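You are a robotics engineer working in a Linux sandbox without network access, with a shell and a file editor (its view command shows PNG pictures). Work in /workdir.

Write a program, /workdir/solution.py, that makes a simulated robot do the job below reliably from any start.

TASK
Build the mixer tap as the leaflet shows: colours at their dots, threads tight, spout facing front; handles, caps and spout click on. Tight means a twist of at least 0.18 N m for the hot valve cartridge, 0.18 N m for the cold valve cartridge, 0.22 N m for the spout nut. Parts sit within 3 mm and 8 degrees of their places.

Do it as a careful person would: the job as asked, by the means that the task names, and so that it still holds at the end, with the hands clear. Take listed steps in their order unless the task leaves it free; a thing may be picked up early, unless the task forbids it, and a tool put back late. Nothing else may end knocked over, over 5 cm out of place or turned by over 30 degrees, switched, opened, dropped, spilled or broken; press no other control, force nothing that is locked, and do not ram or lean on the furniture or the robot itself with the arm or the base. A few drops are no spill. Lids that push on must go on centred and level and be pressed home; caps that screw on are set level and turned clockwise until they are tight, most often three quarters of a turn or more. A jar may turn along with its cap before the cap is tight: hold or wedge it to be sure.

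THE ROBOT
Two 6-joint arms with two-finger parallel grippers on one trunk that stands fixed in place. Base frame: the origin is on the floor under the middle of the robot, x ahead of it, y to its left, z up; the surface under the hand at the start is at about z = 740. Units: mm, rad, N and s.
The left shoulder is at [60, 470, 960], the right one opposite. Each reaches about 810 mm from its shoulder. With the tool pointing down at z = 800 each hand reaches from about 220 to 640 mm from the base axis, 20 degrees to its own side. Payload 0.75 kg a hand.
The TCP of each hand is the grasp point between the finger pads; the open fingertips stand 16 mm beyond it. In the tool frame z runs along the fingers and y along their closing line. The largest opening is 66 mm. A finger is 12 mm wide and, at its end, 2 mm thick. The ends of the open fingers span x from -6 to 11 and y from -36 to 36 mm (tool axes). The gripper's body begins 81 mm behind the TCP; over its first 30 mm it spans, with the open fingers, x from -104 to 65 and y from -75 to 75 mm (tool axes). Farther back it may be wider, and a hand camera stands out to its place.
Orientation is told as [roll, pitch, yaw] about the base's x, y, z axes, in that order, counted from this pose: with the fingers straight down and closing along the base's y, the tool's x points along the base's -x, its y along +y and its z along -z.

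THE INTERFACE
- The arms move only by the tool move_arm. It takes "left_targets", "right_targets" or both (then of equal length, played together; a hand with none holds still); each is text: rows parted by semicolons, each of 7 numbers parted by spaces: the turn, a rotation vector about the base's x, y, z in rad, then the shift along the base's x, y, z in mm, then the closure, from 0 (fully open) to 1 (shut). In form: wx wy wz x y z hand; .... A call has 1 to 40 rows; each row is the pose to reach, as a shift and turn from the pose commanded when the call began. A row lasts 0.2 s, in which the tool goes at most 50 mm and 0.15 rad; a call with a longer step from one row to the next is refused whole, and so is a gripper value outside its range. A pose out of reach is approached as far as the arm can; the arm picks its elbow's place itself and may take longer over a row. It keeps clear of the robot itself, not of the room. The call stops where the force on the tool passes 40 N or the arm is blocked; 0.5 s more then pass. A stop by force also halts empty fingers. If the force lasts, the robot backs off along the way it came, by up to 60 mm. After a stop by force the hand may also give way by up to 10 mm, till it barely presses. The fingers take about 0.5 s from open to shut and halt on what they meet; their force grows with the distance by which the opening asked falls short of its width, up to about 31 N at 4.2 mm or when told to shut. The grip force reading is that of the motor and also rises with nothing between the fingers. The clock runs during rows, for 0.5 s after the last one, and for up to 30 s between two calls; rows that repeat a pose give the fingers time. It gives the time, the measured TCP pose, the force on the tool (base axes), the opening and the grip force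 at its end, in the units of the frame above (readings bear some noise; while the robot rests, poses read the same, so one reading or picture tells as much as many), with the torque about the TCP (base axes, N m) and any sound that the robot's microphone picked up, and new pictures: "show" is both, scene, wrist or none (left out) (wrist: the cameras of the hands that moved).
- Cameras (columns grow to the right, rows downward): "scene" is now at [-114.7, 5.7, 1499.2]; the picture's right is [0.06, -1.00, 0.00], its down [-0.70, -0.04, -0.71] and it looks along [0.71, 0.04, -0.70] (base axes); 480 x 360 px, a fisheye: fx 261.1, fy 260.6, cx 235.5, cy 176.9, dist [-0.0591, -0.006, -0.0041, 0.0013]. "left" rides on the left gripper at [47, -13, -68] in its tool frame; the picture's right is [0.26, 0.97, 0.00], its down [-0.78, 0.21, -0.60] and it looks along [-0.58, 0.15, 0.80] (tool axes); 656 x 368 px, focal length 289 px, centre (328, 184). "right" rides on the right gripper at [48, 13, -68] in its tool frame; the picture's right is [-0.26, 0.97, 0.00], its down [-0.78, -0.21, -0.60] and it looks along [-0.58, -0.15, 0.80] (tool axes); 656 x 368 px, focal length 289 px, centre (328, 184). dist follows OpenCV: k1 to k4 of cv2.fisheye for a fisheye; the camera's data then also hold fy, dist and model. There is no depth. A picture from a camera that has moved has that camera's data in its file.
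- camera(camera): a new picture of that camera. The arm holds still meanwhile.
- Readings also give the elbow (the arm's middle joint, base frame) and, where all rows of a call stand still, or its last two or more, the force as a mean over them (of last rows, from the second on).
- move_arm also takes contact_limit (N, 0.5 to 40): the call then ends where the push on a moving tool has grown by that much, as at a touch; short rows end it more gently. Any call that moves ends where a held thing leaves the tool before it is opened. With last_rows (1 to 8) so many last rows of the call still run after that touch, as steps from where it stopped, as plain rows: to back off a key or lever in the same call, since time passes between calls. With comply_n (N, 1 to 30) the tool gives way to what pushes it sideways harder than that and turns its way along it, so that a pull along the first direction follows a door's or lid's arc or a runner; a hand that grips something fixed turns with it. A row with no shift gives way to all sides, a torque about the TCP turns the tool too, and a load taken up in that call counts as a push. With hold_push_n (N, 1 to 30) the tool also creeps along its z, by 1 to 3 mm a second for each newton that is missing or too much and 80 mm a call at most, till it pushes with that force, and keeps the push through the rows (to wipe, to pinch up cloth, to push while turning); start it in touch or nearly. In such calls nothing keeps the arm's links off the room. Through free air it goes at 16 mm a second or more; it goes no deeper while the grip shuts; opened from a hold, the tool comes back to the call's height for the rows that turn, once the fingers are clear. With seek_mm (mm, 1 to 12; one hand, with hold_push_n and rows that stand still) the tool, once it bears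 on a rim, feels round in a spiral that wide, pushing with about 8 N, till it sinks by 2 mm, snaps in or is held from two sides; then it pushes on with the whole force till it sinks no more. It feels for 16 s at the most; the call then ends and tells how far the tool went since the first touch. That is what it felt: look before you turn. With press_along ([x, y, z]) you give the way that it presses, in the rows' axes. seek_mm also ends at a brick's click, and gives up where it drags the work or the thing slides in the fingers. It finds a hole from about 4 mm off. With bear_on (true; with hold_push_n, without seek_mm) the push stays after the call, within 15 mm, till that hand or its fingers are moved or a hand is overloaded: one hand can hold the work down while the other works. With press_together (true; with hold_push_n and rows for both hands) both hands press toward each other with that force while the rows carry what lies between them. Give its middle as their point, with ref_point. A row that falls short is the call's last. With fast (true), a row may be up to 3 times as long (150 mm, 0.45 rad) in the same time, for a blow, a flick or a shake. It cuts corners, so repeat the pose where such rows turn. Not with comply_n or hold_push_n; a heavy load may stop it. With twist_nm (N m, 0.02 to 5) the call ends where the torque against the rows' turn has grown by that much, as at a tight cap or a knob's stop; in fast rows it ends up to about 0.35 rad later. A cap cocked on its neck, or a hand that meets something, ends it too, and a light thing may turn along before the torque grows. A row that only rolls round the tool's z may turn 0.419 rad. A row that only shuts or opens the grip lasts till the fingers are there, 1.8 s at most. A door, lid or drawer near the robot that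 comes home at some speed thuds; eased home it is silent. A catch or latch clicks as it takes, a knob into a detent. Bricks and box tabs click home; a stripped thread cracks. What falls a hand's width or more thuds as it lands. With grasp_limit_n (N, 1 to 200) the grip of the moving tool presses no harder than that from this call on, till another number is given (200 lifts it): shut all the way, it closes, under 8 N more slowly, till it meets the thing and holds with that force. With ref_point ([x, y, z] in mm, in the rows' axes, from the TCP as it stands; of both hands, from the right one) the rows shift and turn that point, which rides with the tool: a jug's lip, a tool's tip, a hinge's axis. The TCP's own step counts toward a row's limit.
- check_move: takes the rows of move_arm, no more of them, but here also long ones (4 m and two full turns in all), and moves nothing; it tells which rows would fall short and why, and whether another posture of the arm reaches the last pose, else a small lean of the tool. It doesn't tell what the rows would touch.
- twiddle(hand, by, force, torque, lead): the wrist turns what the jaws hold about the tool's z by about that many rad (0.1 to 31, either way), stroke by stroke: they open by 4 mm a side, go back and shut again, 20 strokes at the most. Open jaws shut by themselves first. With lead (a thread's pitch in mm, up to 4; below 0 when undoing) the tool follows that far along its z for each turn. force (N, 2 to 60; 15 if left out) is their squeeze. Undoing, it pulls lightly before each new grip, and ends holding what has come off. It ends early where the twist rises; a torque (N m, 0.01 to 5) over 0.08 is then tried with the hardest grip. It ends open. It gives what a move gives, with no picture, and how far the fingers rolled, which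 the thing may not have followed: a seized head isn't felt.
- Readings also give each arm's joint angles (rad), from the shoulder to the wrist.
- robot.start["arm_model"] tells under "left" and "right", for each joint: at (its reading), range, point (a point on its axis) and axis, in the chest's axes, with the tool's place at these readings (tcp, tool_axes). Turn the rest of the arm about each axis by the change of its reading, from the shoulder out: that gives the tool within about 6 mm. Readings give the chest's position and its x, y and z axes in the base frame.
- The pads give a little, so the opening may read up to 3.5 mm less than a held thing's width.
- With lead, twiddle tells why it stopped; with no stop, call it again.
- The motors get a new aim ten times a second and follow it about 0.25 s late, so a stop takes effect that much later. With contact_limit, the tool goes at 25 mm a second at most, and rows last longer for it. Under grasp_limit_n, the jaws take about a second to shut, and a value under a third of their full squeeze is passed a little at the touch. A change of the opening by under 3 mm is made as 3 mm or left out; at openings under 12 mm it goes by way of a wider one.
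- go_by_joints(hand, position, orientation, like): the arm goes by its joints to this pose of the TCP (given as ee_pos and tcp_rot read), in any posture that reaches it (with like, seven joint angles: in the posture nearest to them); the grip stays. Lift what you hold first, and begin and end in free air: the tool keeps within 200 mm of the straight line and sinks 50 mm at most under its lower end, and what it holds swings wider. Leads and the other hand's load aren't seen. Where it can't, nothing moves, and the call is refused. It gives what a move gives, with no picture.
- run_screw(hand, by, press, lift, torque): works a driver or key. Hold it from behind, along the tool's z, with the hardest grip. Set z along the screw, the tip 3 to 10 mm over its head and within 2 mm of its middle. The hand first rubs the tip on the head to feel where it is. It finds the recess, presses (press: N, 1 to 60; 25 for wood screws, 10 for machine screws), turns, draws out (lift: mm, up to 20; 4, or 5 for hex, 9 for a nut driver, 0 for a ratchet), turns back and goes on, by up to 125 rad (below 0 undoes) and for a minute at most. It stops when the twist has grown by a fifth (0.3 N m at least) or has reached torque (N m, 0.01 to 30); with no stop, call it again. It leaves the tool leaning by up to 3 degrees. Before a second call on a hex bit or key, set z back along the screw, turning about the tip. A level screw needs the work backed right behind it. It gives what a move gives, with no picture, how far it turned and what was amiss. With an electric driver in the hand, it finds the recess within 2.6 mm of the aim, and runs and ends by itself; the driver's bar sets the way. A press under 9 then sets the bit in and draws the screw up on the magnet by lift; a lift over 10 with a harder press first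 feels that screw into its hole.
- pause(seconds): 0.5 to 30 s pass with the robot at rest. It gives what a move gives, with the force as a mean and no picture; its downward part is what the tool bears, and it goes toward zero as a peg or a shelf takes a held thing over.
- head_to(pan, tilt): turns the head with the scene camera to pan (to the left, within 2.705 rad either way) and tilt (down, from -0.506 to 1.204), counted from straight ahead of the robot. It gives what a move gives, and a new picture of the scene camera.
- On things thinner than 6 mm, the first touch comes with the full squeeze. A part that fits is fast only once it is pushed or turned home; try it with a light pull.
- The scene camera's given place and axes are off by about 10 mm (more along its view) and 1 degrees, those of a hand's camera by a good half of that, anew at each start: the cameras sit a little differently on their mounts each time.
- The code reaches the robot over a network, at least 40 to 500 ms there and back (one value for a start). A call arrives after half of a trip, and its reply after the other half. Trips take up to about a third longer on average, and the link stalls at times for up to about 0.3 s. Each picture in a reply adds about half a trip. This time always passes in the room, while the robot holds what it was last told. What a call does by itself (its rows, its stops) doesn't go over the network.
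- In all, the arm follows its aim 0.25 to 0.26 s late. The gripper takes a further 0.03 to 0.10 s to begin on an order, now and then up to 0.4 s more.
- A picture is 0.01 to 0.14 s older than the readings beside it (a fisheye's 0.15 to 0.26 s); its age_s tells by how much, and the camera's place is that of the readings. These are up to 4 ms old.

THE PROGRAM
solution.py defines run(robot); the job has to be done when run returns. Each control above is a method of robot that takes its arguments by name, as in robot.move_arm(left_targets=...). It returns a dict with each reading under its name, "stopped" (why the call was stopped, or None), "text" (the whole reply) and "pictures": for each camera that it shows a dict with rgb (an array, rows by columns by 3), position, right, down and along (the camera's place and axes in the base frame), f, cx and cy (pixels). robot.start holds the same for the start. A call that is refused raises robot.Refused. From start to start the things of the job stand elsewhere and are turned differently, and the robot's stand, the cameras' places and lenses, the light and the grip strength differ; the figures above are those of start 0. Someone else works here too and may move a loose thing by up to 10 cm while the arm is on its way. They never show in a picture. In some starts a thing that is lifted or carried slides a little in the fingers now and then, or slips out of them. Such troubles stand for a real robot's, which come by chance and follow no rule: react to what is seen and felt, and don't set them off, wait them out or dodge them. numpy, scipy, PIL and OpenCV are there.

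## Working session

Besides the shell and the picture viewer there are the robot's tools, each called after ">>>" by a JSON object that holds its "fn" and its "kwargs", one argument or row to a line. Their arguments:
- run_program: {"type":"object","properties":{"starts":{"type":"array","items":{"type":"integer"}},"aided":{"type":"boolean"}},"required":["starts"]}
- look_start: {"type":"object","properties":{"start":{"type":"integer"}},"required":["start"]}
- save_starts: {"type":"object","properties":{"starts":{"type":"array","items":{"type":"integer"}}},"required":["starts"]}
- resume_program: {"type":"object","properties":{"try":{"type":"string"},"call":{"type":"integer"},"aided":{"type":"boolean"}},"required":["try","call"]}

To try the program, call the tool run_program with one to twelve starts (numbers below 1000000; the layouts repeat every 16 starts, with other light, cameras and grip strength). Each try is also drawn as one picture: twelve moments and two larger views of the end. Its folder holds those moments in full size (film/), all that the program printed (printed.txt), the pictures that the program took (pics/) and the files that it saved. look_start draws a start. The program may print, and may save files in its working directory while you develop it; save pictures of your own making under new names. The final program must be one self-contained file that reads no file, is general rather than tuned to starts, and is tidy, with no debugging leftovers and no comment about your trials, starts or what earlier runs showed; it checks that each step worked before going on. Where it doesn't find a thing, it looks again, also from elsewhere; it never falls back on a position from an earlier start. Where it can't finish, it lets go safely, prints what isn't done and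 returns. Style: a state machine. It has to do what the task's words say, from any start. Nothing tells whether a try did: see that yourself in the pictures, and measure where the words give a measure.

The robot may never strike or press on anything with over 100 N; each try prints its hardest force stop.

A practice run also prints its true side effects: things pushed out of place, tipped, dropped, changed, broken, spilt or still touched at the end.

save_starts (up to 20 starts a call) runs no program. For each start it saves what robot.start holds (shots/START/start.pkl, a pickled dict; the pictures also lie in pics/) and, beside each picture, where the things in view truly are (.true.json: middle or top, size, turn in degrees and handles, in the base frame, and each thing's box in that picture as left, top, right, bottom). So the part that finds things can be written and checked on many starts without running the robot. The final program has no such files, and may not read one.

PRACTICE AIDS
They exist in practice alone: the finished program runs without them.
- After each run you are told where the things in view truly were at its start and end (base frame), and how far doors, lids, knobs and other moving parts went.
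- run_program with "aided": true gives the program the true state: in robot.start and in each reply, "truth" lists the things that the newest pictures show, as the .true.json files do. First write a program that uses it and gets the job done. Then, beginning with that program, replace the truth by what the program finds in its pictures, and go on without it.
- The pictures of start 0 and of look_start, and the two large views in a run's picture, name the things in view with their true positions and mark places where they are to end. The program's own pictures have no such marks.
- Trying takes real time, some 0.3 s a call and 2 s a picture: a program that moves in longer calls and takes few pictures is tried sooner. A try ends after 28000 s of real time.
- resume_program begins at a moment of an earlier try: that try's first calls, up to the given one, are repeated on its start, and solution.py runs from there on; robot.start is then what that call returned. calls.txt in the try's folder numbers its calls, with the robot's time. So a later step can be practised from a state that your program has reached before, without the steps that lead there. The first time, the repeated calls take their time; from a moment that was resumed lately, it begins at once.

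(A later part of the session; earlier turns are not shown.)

View /workdir/pics/scenes.png

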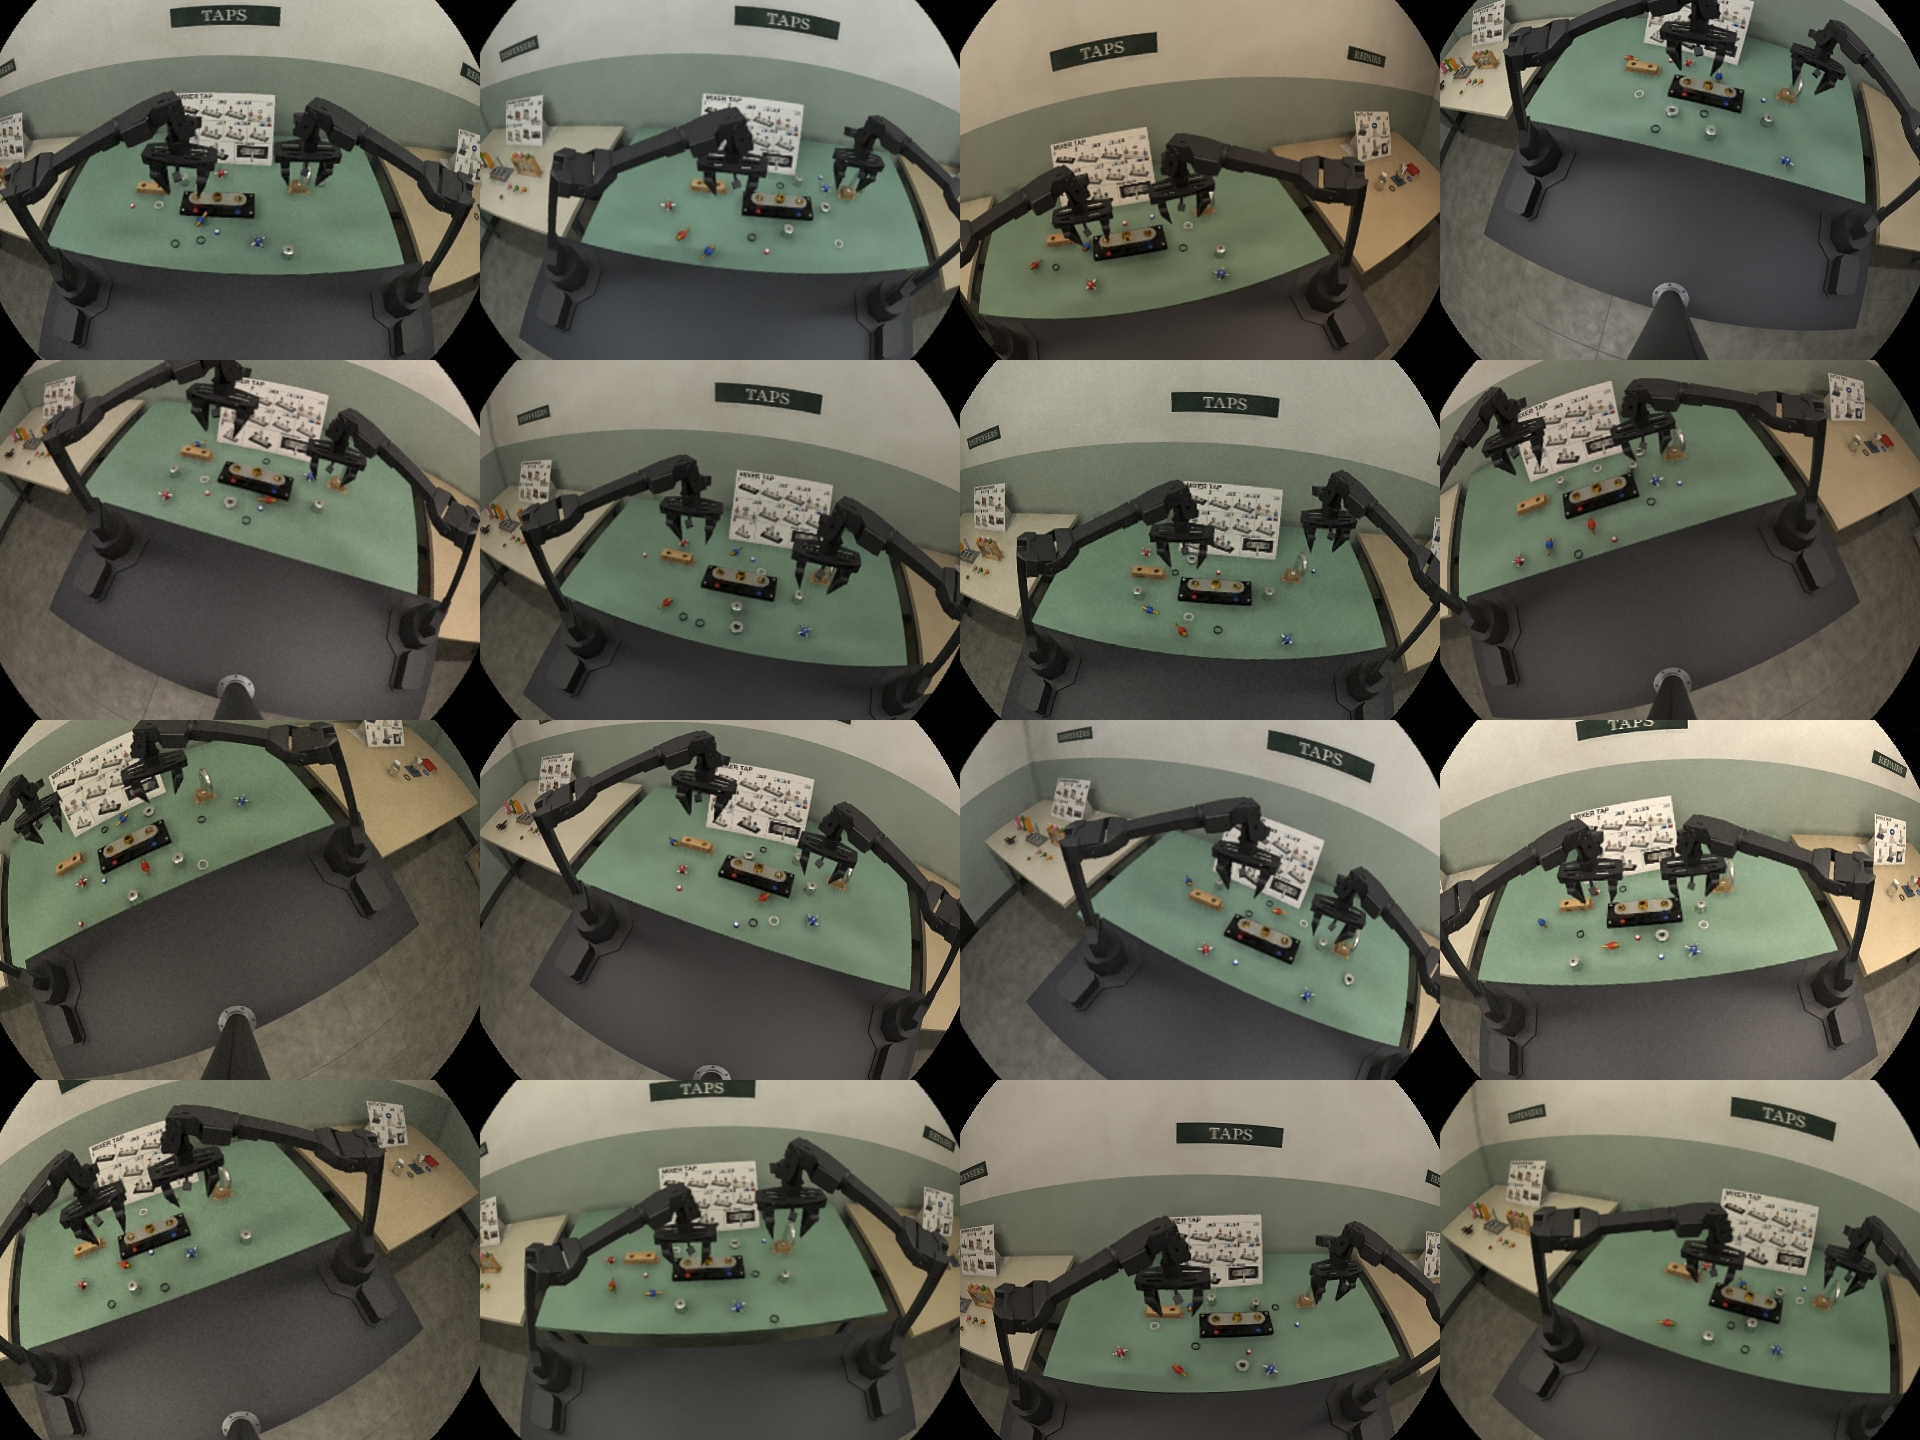

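```bash
mkdir -p /workdir/dev; cd /workdir; cat > dev/base0.py <<'E'
import numpy as np, cv2, pickle, time
from scipy.spatial.transform import Rotation as Rot
R0=np.diag([-1.,1.,-1.])
def rpy2R(r): return Rot.from_euler('xyz',r).as_matrix()@R0
def R2rpy(R): return Rot.from_matrix(R@R0).as_euler('xyz')
class Arm:
    def __init__(s,robot,side):
        s.r=robot; s.side=side; s.take(robot.start); s.cp=s.p.copy(); s.cR=s.R.copy(); s.grip=0.0
    def take(s,d):
        s.d=d; s.p=np.array(d[s.side+'_ee_pos'],float); s.R=rpy2R(d[s.side+'_tcp_rot']); s.w=d[s.side+'_width']; s.f=np.array(d[s.side+'_wrist_force'])
    def go(s,p=None,R=None,grip=None,step=40,astep=0.14,extra=0,show='none',**kw):
        p=s.cp if p is None else np.array(p,float); R=s.cR if R is None else R
        if grip is not None: s.grip=grip
        dp=p-s.cp; w=Rot.from_matrix(R@s.cR.T).as_rotvec()
        n=max(1,int(np.ceil(max(np.linalg.norm(dp)/step,np.linalg.norm(w)/astep))))
        rows=[np.r_[w*i/n,dp*i/n,s.grip] for i in range(1,n+1)]
        rows+= [rows[-1]]*extra
        d=s.r.move_arm(**{s.side+'_targets':';'.join(' '.join('%.4f'%v for v in r) for r in rows)},show=show,**kw)
        s.cp=p.copy(); s.cR=R.copy(); s.take(d)
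        return d
E
cat dev/base0.py - > solution.py <<'E'
def run(robot):
    L=Arm(robot,'left'); R=Arm(robot,'right')
    print(dir(robot))
    print(robot.start['truth'])
    t=time.time()
    d=R.go([300,-400,1050],rpy2R([0,0,0])); print(d['text']); print(d.keys())
    for p,r in [([560,150,1000],[0,-0.5,0]),([600,200,990],[0,-0.5,0]),([600,60,990],[0,-0.5,0]),([600,-50,990],[0,-0.5,0]),([600,-50,900],[0,-0.5,0]),([600,60,900],[0,-0.5,0]),([600,180,900],[0,-0.5,0]),([500,80,930],[0,-0.4,0]),([450,80,880],[0,0,0]),([470,80,840],[0,0,0])]:
        d=L.go(p,rpy2R(r),show='wrist'); print(p,L.p,R2rpy(L.R),time.time()-t)
    print(d['text'])
    d=L.go([300,400,1050],rpy2R([0,0,0]))
    d=robot.head_to(pan=0,tilt=0.9); print(d['text'])
E
```

```text
(no output)
```

>>> {"fn": "run_program", "kwargs": {
  "starts": [0],
  "aided": true
}}

```text
start 0: the program ran to its end; ended at 20 s after 13 calls; force stops 0; side effects: none; picture: runs/003_start0/film.png
truly, at the start (base frame, mm): valve seal middle [314.0, 230.0, 743.0], turned -159.0 degrees; chrome shroud middle [598.0, 248.0, 759.0], turned -87.0 degrees; valve seal middle [335.0, 144.0, 743.0], turned 151.0 degrees; chrome shroud middle [291.0, -142.0, 759.0], turned -52.0 degrees; nylon gland ring middle [474.0, 325.0, 743.0], turned 135.0 degrees; spout nut middle [617.0, -309.0, 750.0], turned -172.0 degrees; swan neck spout middle [539.0, -210.0, 835.0], turned -90.0 degrees; hot valve cartridge middle [645.0, 377.0, 753.0], turned 123.0 degrees; cold valve cartridge middle [414.0, 149.0, 757.0], turned 141.0 degrees; hot cross handle middle [644.0, 101.0, 755.0], turned -165.0 degrees; cold cross handle middle [334.0, -47.0, 755.0], turned 126.0 degrees; cold index cap middle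 [370.0, 92.0, 746.0], turned -59.0 degrees
truly, at the end (base frame, mm): chrome shroud middle [598.0, 248.0, 759.0], turned -87.0 degrees; chrome shroud middle [291.0, -142.0, 759.0], turned -52.0 degrees; nylon gland ring middle [474.0, 325.0, 743.0], turned 135.0 degrees; spout nut middle [617.0, -309.0, 750.0], turned -172.0 degrees; swan neck spout middle [539.0, -210.0, 835.0], turned -90.0 degrees; hot valve cartridge middle [645.0, 377.0, 753.0], turned 123.0 degrees; cold valve cartridge middle [414.0, 149.0, 757.0], turned 141.0 degrees; hot cross handle middle [644.0, 101.0, 755.0], turned -165.0 degrees; cold cross handle middle [334.0, -47.0, 755.0], turned 126.0 degrees; hot index cap middle [459.0, 435.0, 746.0], turned 106.0 degrees
 'right_gripper_force', 'right_joint angles', 'right_elbow', "right joints allow a turn about the tool's z of", 'chest position', 'chest axes', 'head pan, tilt', 'truth', 'pictures'])
[560, 150, 1000] [555.4 151.5 998. ] [-0.002 -0.483 -0.007] 2.8784615993499756
[600, 200, 990] [595.8 202.7 989.4] [-0.004 -0.491 -0.004] 3.934197187423706
[600, 60, 990] [596.  109.1 982.7] [ 0.002 -0.482 -0.007] 5.858730316162109
[600, -50, 990] [596.4 108.6 985.1] [-0.002 -0.487 -0.005] 6.945629835128784
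[600, -50, 900] [597.  108.5 878.2] [ 0.014 -0.47  -0.016] 8.140469551086426
[600, 60, 900] [595.4 219.  876. ] [ 0.012 -0.466 -0.01 ] 9.464675903320312
[600, 180, 900] [596.  337.9 882.8] [-4.33680869e-19 -4.64000000e-01 -7.00000000e-03] 10.893622159957886
[500, 80, 930] [502.2 239.6 916.5] [-0.005 -0.379 -0.007] 12.152764558792114
[450, 80, 880] [445.9 240.  881.9] [-9.00000000e-03 -4.00000000e-03  8.67361738e-19] 13.315495252609253
[470, 80, 840] [462.7 239.  841. ] [-0.005  0.007  0.002] 14.347814559936523
clock: 15.8
left_ee_pos: [462.7, 239.0, 841.0]
left_tcp_rot: [-0.005, 0.007, 0.002]
left_wrist_force: [-7.0, 2.3, 1.0]
left_torque: [0.14, 0.1, 0.02]
left_width: 66.0
left_gripper_force: 0.0
left_joint angles: [0.517, 0.534, 0.0, 1.55, 0.01, 1.063, 0.513]
left_elbow: [237.0, 369.2, 1187.9]
right_ee_pos: [297.9, -399.0, 1051.4]
right_tcp_rot: [0.007, 0.009, 0.0]
right_wrist_force: [3.2, 0.9, 1.6]
right_torque: [-0.06, 0.06, -0.03]
right_width: 66.0
right_gripper_force: 0.2
right_joint angles: [0.283, -0.361, 0.0, 1.967, 0.009, 1.541, 0.283]
right_elbow: [12.0, -483.9, 1262.0]
left joints allow a turn about the tool's z of: [3.491, -2.443]
chest position: [0.1, -0.0, 960.1]
chest axes: [[1.0, 0.0, 0.0], [0.0, 1.0, 0.0], [0.0, 0.0, 1.0]]
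head pan, tilt: [0.063, 0.777]
clock: 19.9
left_ee_pos: [297.5, 559.9, 1045.2]
left_tcp_rot: [-0.029, 0.021, 0.002]
left_wrist_force: [-0.1, 0.4, -4.3]
left_torque: [0.05, -0.11, 0.02]
left_width: 66.0
left_gripper_force: 0.1
left_joint angles: [-0.377, -0.326, 0.0, 1.958, 0.019, 1.539, -0.377]
left_elbow: [23.0, 455.1, 1263.2]
right_ee_pos: [297.7, -399.1, 1051.4]
right_tcp_rot: [0.007, 0.007, 0.0]
right_wrist_force: [2.9, 0.7, 0.6]
right_torque: [-0.06, 0.1, 0.0]
right_width: 66.0
right_gripper_force: 0.0
right_joint angles: [0.283, -0.363, 0.0, 1.969, 0.009, 1.541, 0.283]
right_elbow: [11.0, -483.9, 1261.9]
chest position: [0.1, -0.0, 960.1]
chest axes: [[1.0, 0.0, 0.0], [0.0, 1.0, 0.0], [0.0, 0.0, 1.0]]
head pan, tilt: [0.0, 0.899]
```

```bash
cd /workdir; ls runs/003_start0 runs/003_start0/pics; cat runs/003_start0/calls.txt | cut -c1-200; head -c 6000 runs/003_start0/printed.txt
```

```text
runs/003_start0:
calls.txt
film
film.png
pics
printed.txt
solution.py

runs/003_start0/pics:
000_left.json
000_left.png
000_right.json
000_right.png
000_scene.json
000_scene.png
002_left.json
002_left.png
003_left.json
003_left.png
005_left.json
005_left.png
006_left.json
006_left.png
007_left.json
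007_left.png
008_left.json
008_left.png
010_left.json
010_left.png
011_left.json
011_left.png
012_left.json
012_left.png
013_left.json
013_left.png
016_scene.json
016_scene.png
1 2.0 s move_arm
2 4.3 s move_arm
3 5.4 s move_arm
4 7.0 s move_arm
5 7.9 s move_arm
6 9.2 s move_arm
7 10.6 s move_arm
8 11.9 s move_arm
9 13.4 s move_arm
10 14.7 s move_arm
11 15.8 s move_arm
12 18.7 s move_arm
13 19.9 s head_to
['Refused', '__class__', '__delattr__', '__dict__', '__dir__', '__doc__', '__eq__', '__firstlineno__', '__format__', '__ge__', '__getattr__', '__getattribute__', '__getstate__', '__gt__', '__hash__', '__init__', '__init_subclass__', '__le__', '__lt__', '__module__', '__ne__', '__new__', '__reduce__', '__reduce_ex__', '__repr__', '__setattr__', '__sizeof__', '__static_attributes__', '__str__', '__subclasshook__', '__weakref__', '_answer', '_n', 'start']
[{'name': 'valve seal', 'centre': [314.0, 230.0, 743.0], 'size': [30.0, 30.0, 7.0], 'yaw': -159.0, 'tilt': 0, 'foot_top_z': [740.0, 747.0]}, {'name': 'chrome shroud', 'centre': [598.0, 248.0, 759.0], 'size': [44.0, 44.0, 39.0], 'yaw': -87.0, 'tilt': 0, 'foot_top_z': [740.0, 779.0]}, {'name': 'valve seal', 'centre': [335.0, 144.0, 743.0], 'size': [30.0, 30.0, 7.0], 'yaw': 151.0, 'tilt': 0, 'foot_top_z': [740.0, 747.0]}, {'name': 'chrome shroud', 'centre': [291.0, -142.0, 759.0], 'size': [44.0, 44.0, 39.0], 'yaw': -52.0, 'tilt': 0, 'foot_top_z': [740.0, 779.0]}, {'name': 'nylon gland ring', 'centre': [474.0, 325.0, 743.0], 'size': [34.0, 34.0, 7.0], 'yaw': 135.0, 'tilt': 0, 'foot_top_z': [740.0, 747.0]}, {'name': 'spout nut', 'centre': [617.0, -309.0, 750.0], 'size': [44.0, 44.0, 21.0], 'yaw': -172.0, 'tilt': 0, 'foot_top_z': [740.0, 761.0]}, {'name': 'swan neck spout', 'centre': [539.0, -210.0, 835.0], 'size': [27.0, 105.0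, 164.0], 'yaw': -90.0, 'tilt': 2, 'foot_top_z': [751.0, 918.0]}, {'name': 'hot valve cartridge', 'centre': [645.0, 377.0, 753.0], 'size': [27.0, 27.0, 62.0], 'yaw': 123.0, 'tilt': 90, 'foot_top_z': [740.0, 767.0]}, {'name': 'cold valve cartridge', 'centre': [414.0, 149.0, 757.0], 'size': [27.0, 27.0, 62.0], 'yaw': 141.0, 'tilt': 74, 'foot_top_z': [735.0, 779.0]}, {'name': 'hot cross handle', 'centre': [644.0, 101.0, 755.0], 'size': [56.0, 56.0, 29.0], 'yaw': -165.0, 'tilt': 0, 'foot_top_z': [740.0, 769.0]}, {'name': 'cold cross handle', 'centre': [334.0, -47.0, 755.0], 'size': [56.0, 56.0, 29.0], 'yaw': 126.0, 'tilt': 0, 'foot_top_z': [740.0, 769.0]}, {'name': 'cold index cap', 'centre': [370.0, 92.0, 746.0], 'size': [19.0, 19.0, 11.0], 'yaw': -59.0, 'tilt': 0, 'foot_top_z': [740.0, 751.0]}]
clock: 2.0
left_ee_pos: [260.6, 127.7, 1081.6]
left_tcp_rot: [0.011, 0.007, -0.002]
left_wrist_force: [0.3, -0.6, -0.1]
left_torque: [0.02, 0.02, 0.03]
left_width: 66.0
left_gripper_force: 0.1
left_joint angles: [1.04, 0.141, 0.0, 1.321, 0.002, 1.693, 1.038]
left_elbow: [111.0, 383.0, 1249.0]
right_ee_pos: [300.7, -396.7, 1052.0]
right_tcp_rot: [0.005, 0.007, 0.003]
right_wrist_force: [4.4, 1.8, -0.1]
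right_torque: [0.02, -0.12, 0.01]
right_width: 66.0
right_gripper_force: 0.0
right_joint angles: [0.291, -0.351, 0.0, 1.957, 0.007, 1.543, 0.286]
right_elbow: [15.1, -483.9, 1261.9]
right joints allow a turn about the tool's z of: [2.793, -3.316]
chest position: [0.1, -0.0, 960.1]
chest axes: [[1.0, 0.0, 0.0], [0.0, 1.0, 0.0], [0.0, 0.0, 1.0]]
head pan, tilt: [0.063, 0.777]
dict_keys(['stopped', 'text', 'clock', 'left_ee_pos', 'left_tcp_rot', 'left_wrist_force', 'left_torque', 'left_width', 'left_gripper_force', 'left_joint angles', 'left_elbow', 'right_ee_pos', 'right_tcp_rot', 'right_wrist_force', 'right_torque', 'right_width', 'right_gripper_force', 'right_joint angles', 'right_elbow', "right joints allow a turn about the tool's z of", 'chest position', 'chest axes', 'head pan, tilt', 'truth', 'pictures'])
[560, 150, 1000] [555.4 151.5 998. ] [-0.002 -0.483 -0.007] 2.8784615993499756
[600, 200, 990] [595.8 202.7 989.4] [-0.004 -0.491 -0.004] 3.934197187423706
[600, 60, 990] [596.  109.1 982.7] [ 0.002 -0.482 -0.007] 5.858730316162109
[600, -50, 990] [596.4 108.6 985.1] [-0.002 -0.487 -0.005] 6.945629835128784
[600, -50, 900] [597.  108.5 878.2] [ 0.014 -0.47  -0.016] 8.140469551086426
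[600, 60, 900] [595.4 219.  876. ] [ 0.012 -0.466 -0.01 ] 9.464675903320312
[600, 180, 900] [596.  337.9 882.8] [-4.33680869e-19 -4.64000000e-01 -7.00000000e-03] 10.893622159957886
[500, 80, 930] [502.2 239.6 916.5] [-0.005 -0.379 -0.007] 12.152764558792114
[450, 80, 880] [445.9 240.  881.9] [-9.00000000e-03 -4.00000000e-03  8.67361738e-19] 13.315495252609253
[470, 80, 840] [462.7 239.  841. ] [-0.005  0.007  0.002] 14.347814559936523
clock: 15.8
left_ee_pos: [462.7, 239.0, 841.0]
left_tcp_rot: [-0.005, 0.007, 0.002]
left_wrist_force: [-7.0, 2.3, 1.0]
left_torque: [0.14, 0.1, 0.02]
left_width: 66.0
left_gripper_force: 0.0
left_joint angles: [0.517, 0.534, 0.0, 1.55, 0.01, 1.063, 0.513]
left_elbow: [237.0, 369.2, 1187.9]
right_ee_pos: [297.9, -399.0, 1051.4]
right_tcp_rot: [0.007, 0.009, 0.0]
right_wrist_force: [3.2, 0.9, 1.6]
right_torque: [-0.06, 0.06, -0.03]
right_width: 66.0
right_gripper_force: 0.2
right_joint angles: [0.283, -0.361, 0.0, 1.967, 0.009, 1.541, 0.283]
right_elbow: [12.0, -483.9, 1262.0]
left joints allow a turn about the tool's z of: [3.491, -2.443]
chest position: [0.1, -0.0, 960.1]
chest axes: [[1.0, 0.0, 0.0], [0.0, 1.0, 0.0], [0.0, 0.0, 1.0]]
head pan, tilt: [0.063, 0.777]
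clock: 19.9
left_ee_pos: [297.5, 559.9, 1045.2]
left_tcp_rot: [-0.029, 0.021, 0.002]
left_wrist_force: [-0.1, 0.4, -4.3]
left_torque: [0.05, -0.11, 0.02]
left_width: 66.0
left_gripper_force: 0.1
left_joint angles: [-0.377, -0.326, 0.0, 1.958, 0.019, 1.539, -0.377]
left_elbow: [23.0, 455.1, 1263.2]
right_ee_pos: [297.7, -399.1, 1051.4]
right_tcp_rot: [0.007, 0.007, 0.0]
right_wrist_force: [2.9, 0.7, 0.6]
right_torque: [-0.06, 0.1, 0.0]
right_width: 66.0
right_gripper_force: 0.0
right_joint angles: [0.283, -0.363, 0.0, 1.969, 0.009, 1.541, 0.283]
right_elbow: [11.0, -483.9, 1261.9]
chest position: [0.1, -0.0, 960.1]
chest axes: [[1.0, 0.0, 0.0], [0.0, 1.0, 0.0], [0.0, 0.0, 1.0]]
head pan, tilt: [0.0, 0.899]
```

View /workdir/runs/003_start0/film.png

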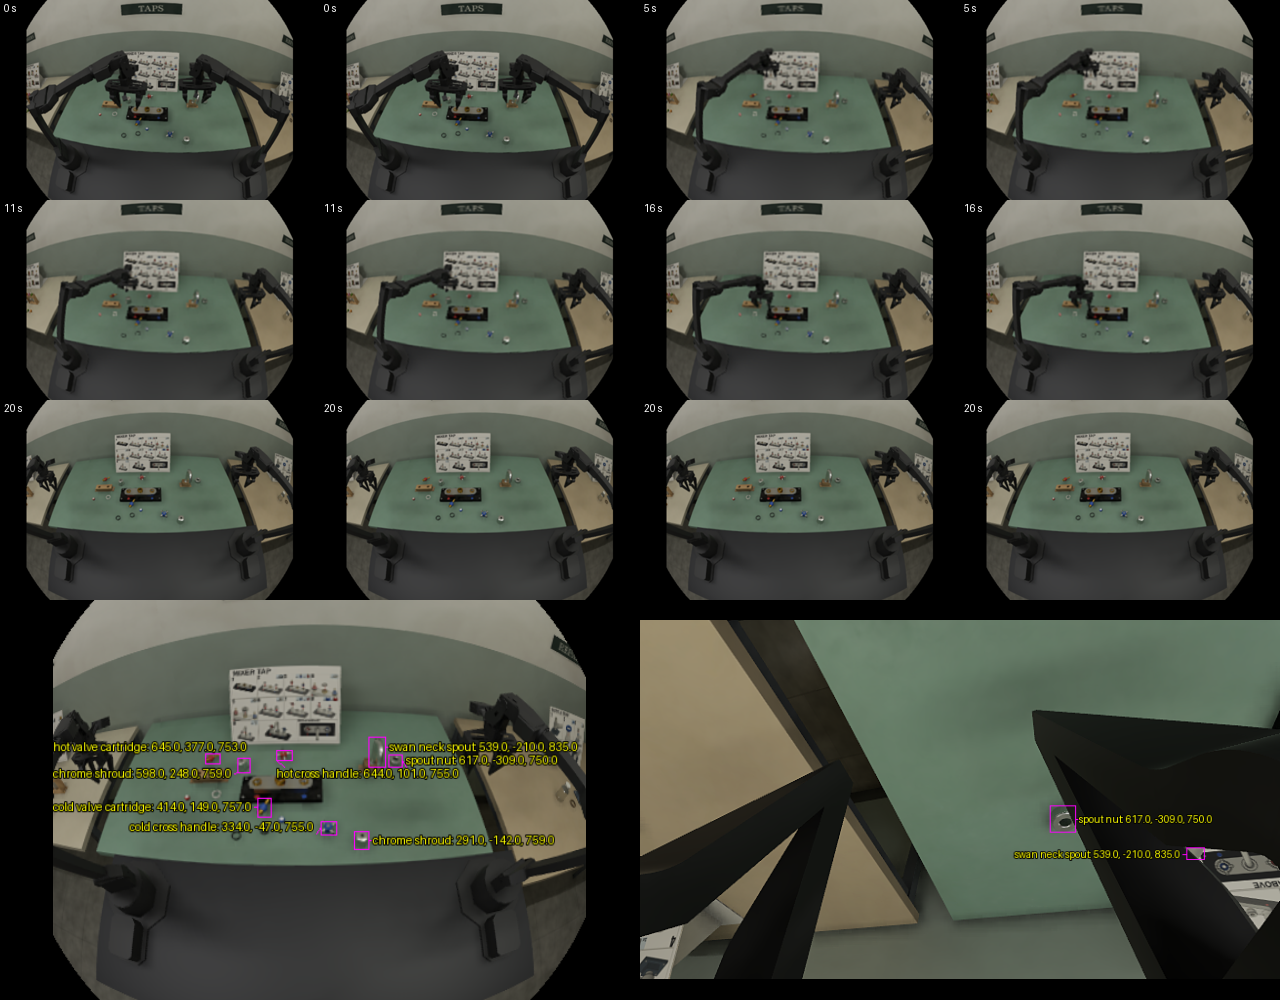

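```bash
cd /workdir; cat > dev/mont.py <<'E'
import sys
from PIL import Image, ImageDraw
def mont(files,out,cols=2,scale=1.0,rot=False,crop=None):
    ims=[]
    for f in files:
        im=Image.open(f).convert('RGB')
        if crop: im=im.crop(crop)
        if rot: im=im.rotate(180)
        im=im.resize((int(im.width*scale),int(im.height*scale)),Image.LANCZOS)
        ImageDraw.Draw(im).text((3,3),f.split('/')[-1],fill=(255,255,0))
        ims.append(im)
    w=max(i.width for i in ims);h=max(i.height for i in ims)
    W=Image.new('RGB',(w*cols,h*((len(ims)+cols-1)//cols)))
    for k,i in enumerate(ims): W.paste(i,((k%cols)*w,(k//cols)*h))
    W.save(out)
if __name__=='__main__':
    import argparse
    a=argparse.ArgumentParser();a.add_argument('f',nargs='+');a.add_argument('-o',default='/workdir/pics/m.png');a.add_argument('-c',type=int,default=2);a.add_argument('-s',type=float,default=1);a.add_argument('-r',action='store_true');a.add_argument('--crop')
    a=a.parse_args(); mont(a.f,a.o,a.c,a.s,a.r,tuple(map(int,a.crop.split(','))) if a.crop else None)
E
python3 dev/mont.py runs/003_start0/pics/0{02,03,05,07,08,10}_left.png -r -s 1.4
```

```text
(no output)
```

View /workdir/pics/m.png

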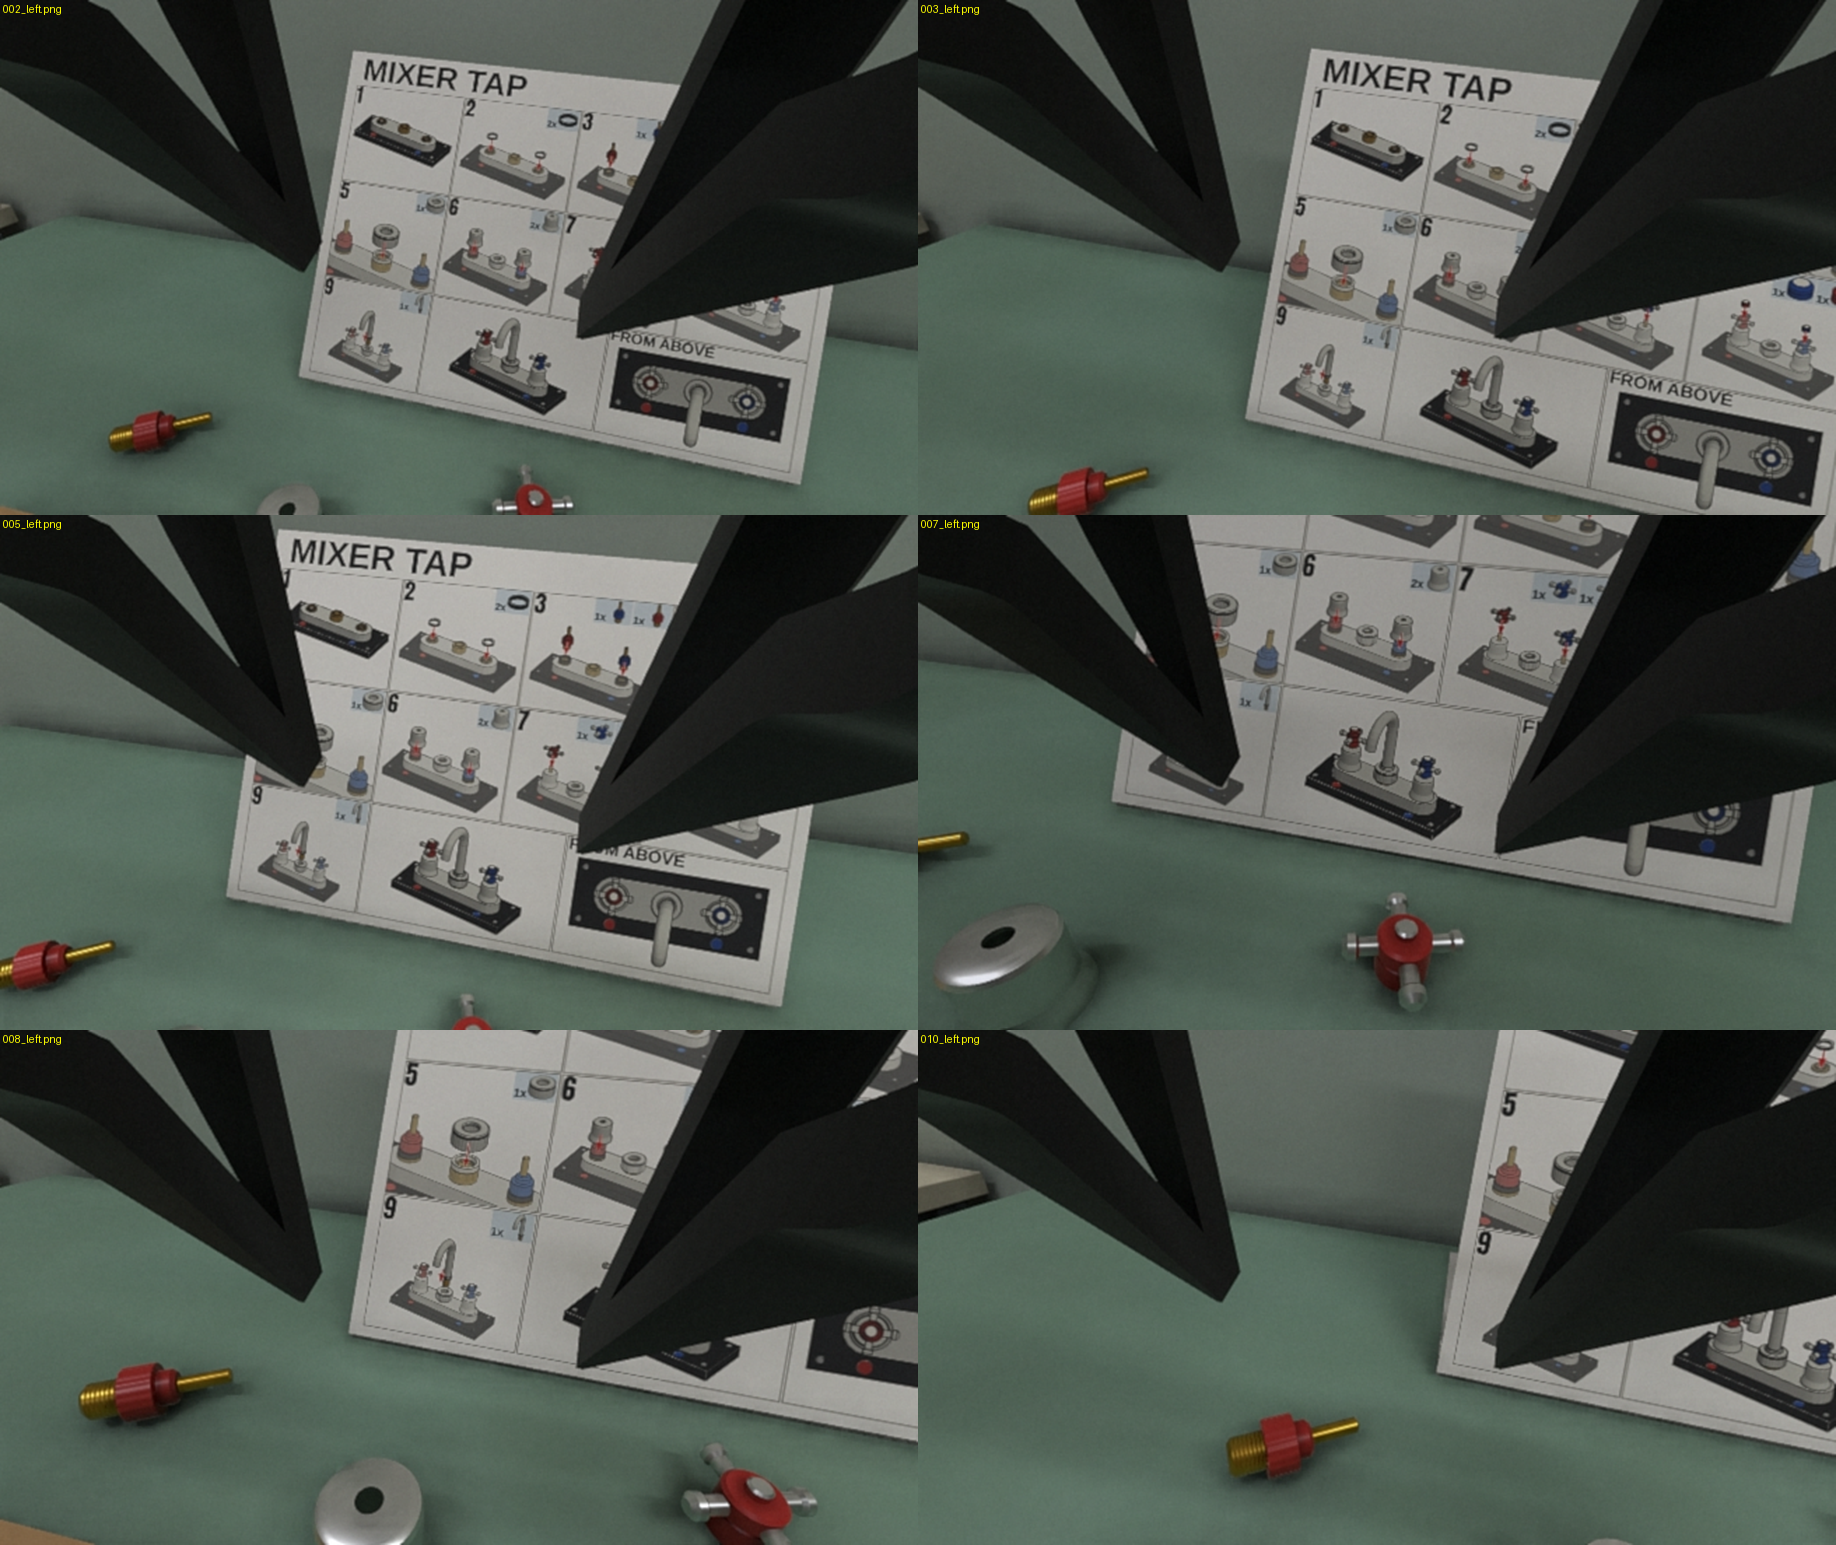

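```bash
cd /workdir; python3 dev/mont.py runs/003_start0/pics/0{11,12,13}_left.png runs/003_start0/pics/016_scene.png -r -s 1.4
```

```text
(no output)
```

View /workdir/pics/m.png

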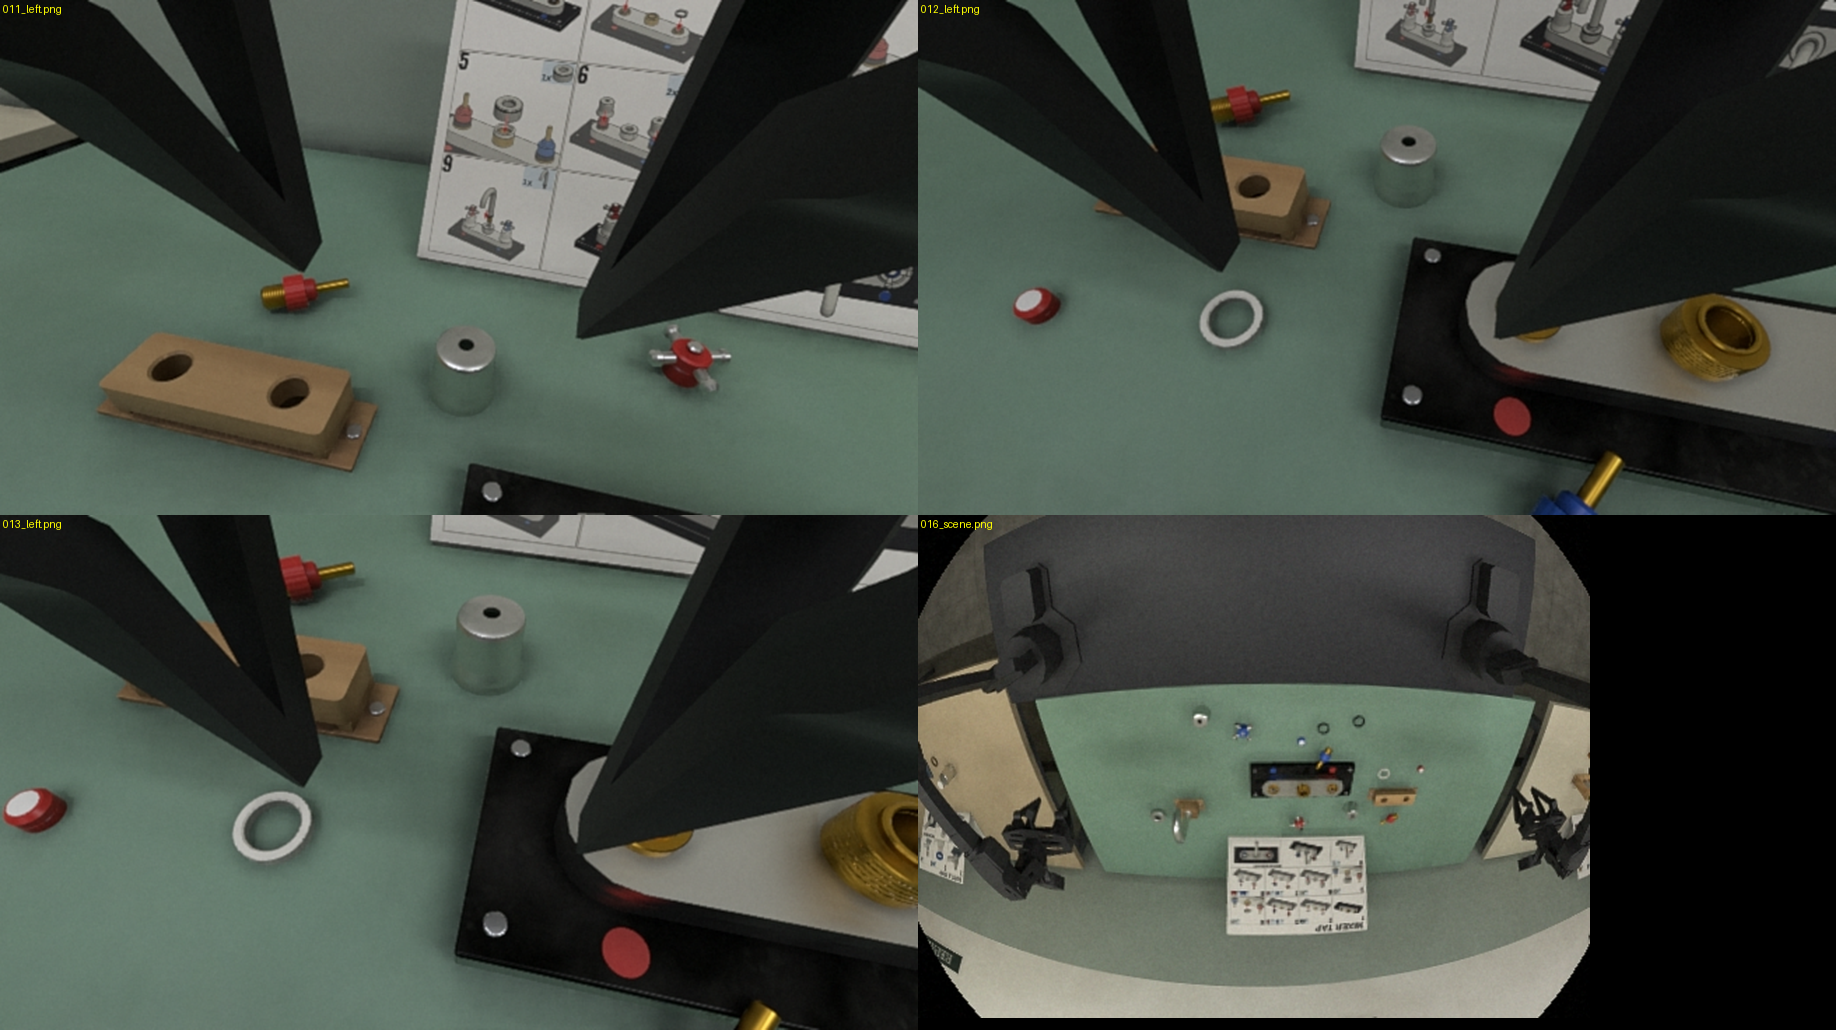

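```bash
cd /workdir; cat > dev/t1.py <<'E'
import pickle,json,numpy as np,cv2
def ray(c,u,v):
    K=np.array([[c['f'],0,c['cx']],[0,c['fy'],c['cy']],[0,0,1]])
    x,y=cv2.fisheye.undistortPoints(np.array([[[u,v]]],float),K,np.array(c['dist']))[0,0]
    return c['right']*x+c['down']*y+c['along']
for s in range(16):
    d=pickle.load(open(f'shots/{s}/start.pkl','rb')); c=d['pictures']['scene']
    # top view
    xs=np.arange(800,150,-1.);ys=np.arange(600,-600,-1.)
    X,Y=np.meshgrid(xs,ys,indexing='ij');P=np.stack([X,Y,X*0+760],-1).reshape(-1,3)-c['position']
    Q=P@np.array([c['right'],c['down'],c['along']]).T
    K=np.array([[c['f'],0,c['cx']],[0,c['fy'],c['cy']],[0,0,1]])
    uv=cv2.fisheye.distortPoints((Q[:,:2]/Q[:,2:])[None],K,np.array(c['dist']))[0].reshape(X.shape+(2,)).astype(np.float32)
    im=cv2.remap(c['rgb'],uv[...,0],uv[...,1],cv2.INTER_CUBIC)
    for x in range(200,800,100): cv2.line(im,(0,800-x),(1200,800-x),(255,255,0),1)
    for y in range(-500,600,100): cv2.line(im,(600-y,0),(600-y,650),(255,255,0) if y else (255,0,0),1)
    for sy in(470,-470): cv2.circle(im,(600-sy,740),600,(0,255,255),2)
    cv2.putText(im,str(s),(10,50),0,2,(255,255,255),3)
    im=cv2.resize(im,None,fx=.4,fy=.4,interpolation=cv2.INTER_AREA)
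    if s==0: W=np.zeros((260*4,480*4,3),np.uint8)
    W[(s//4)*260:(s//4+1)*260,(s%4)*480:(s%4+1)*480]=im
    print(s,c['position'],c['f'],d['pictures']['left']['f'],d['pictures']['right']['f'],d['pictures']['left']['cx'],d['pictures']['left']['cy'],d['chest position'],d['left_ee_pos'],d['right_ee_pos'])
cv2.imwrite('pics/m.png',W[...,::-1])
E
python3 dev/t1.py
```

```text
0 [-114.7    5.7 1499.2] 261.1 289.4 289.4 328.0 184.0 [0.1, -0.0, 960.1] [260.6, 127.6, 1081.7] [326.0, -138.1, 1056.0]
1 [-116.4   11.6 1497.3] 261.1 289.4 289.4 328.0 184.0 [-0.2, 0.1, 960.0] [288.1, 30.2, 1037.4] [349.4, -295.5, 1031.4]
2 [-112.9  -26.5 1509. ] 261.1 289.4 289.4 328.0 184.0 [-0.2, -0.1, 959.9] [333.6, 119.5, 997.3] [331.5, -124.6, 1020.9]
3 [-147.7   15.9 1466.1] 261.1 289.4 289.4 328.0 184.0 [-0.1, 0.1, 960.3] [280.9, 72.8, 1074.2] [364.6, -205.1, 1038.5]
4 [-138.4   22.9 1474.7] 261.1 289.4 289.4 328.0 184.0 [0.1, 0.0, 959.9] [291.3, 202.5, 1119.8] [347.2, -68.0, 997.0]
5 [-114.6   25.2 1505.2] 261.1 289.4 289.4 328.0 184.0 [0.1, -0.1, 959.9] [357.0, 218.2, 1061.4] [272.4, -98.6, 1056.9]
6 [-109.9    8.1 1508.4] 261.1 289.4 289.4 328.0 184.0 [0.2, 0.1, 960.0] [343.4, 87.3, 1041.8] [371.7, -273.6, 1097.0]
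7 [-141.3  -21.3 1471.9] 261.1 289.4 289.4 328.0 184.0 [0.0, 0.1, 960.0] [312.9, 166.8, 1107.4] [333.3, -117.7, 997.4]
8 [-151.1  -25.5 1466.1] 261.1 289.4 289.4 328.0 184.0 [-0.2, -0.1, 960.2] [377.6, 260.7, 1042.3] [348.3, -62.3, 1019.1]
9 [-131.7   29.2 1483.3] 261.1 289.4 289.4 328.0 184.0 [0.0, -0.0, 960.0] [342.5, 240.7, 1093.4] [345.5, -76.2, 996.0]
10 [-128.4   45.6 1496.7] 261.1 289.4 289.4 328.0 184.0 [0.1, 0.0, 960.0] [307.1, 176.5, 1078.7] [346.2, -73.1, 996.5]
11 [-119.4  -10.3 1492.6] 261.1 289.4 289.4 328.0 184.0 [0.1, -0.0, 960.2] [324.0, 143.2, 1025.5] [339.6, -98.8, 996.7]
12 [-135.3  -29.6 1479.8] 261.1 289.4 289.4 328.0 184.0 [-0.0, -0.0, 960.0] [265.9, 115.8, 1074.2] [274.2, -94.0, 1077.2]
13 [-116.2   -5.5 1496.8] 261.1 289.4 289.4 328.0 184.0 [0.1, 0.1, 959.9] [350.9, 48.4, 996.6] [308.8, -173.7, 1121.5]
14 [-1.084e+02 -1.000e+00  1.511e+03] 261.1 289.4 289.4 328.0 184.0 [0.1, -0.1, 960.0] [286.6, 46.4, 1069.1] [314.1, -343.2, 1061.0]
15 [-120.2   34.5 1500.7] 261.1 289.4 289.4 328.0 184.0 [0.2, -0.1, 960.0] [330.4, 127.8, 997.9] [360.2, -213.2, 1061.5]
```

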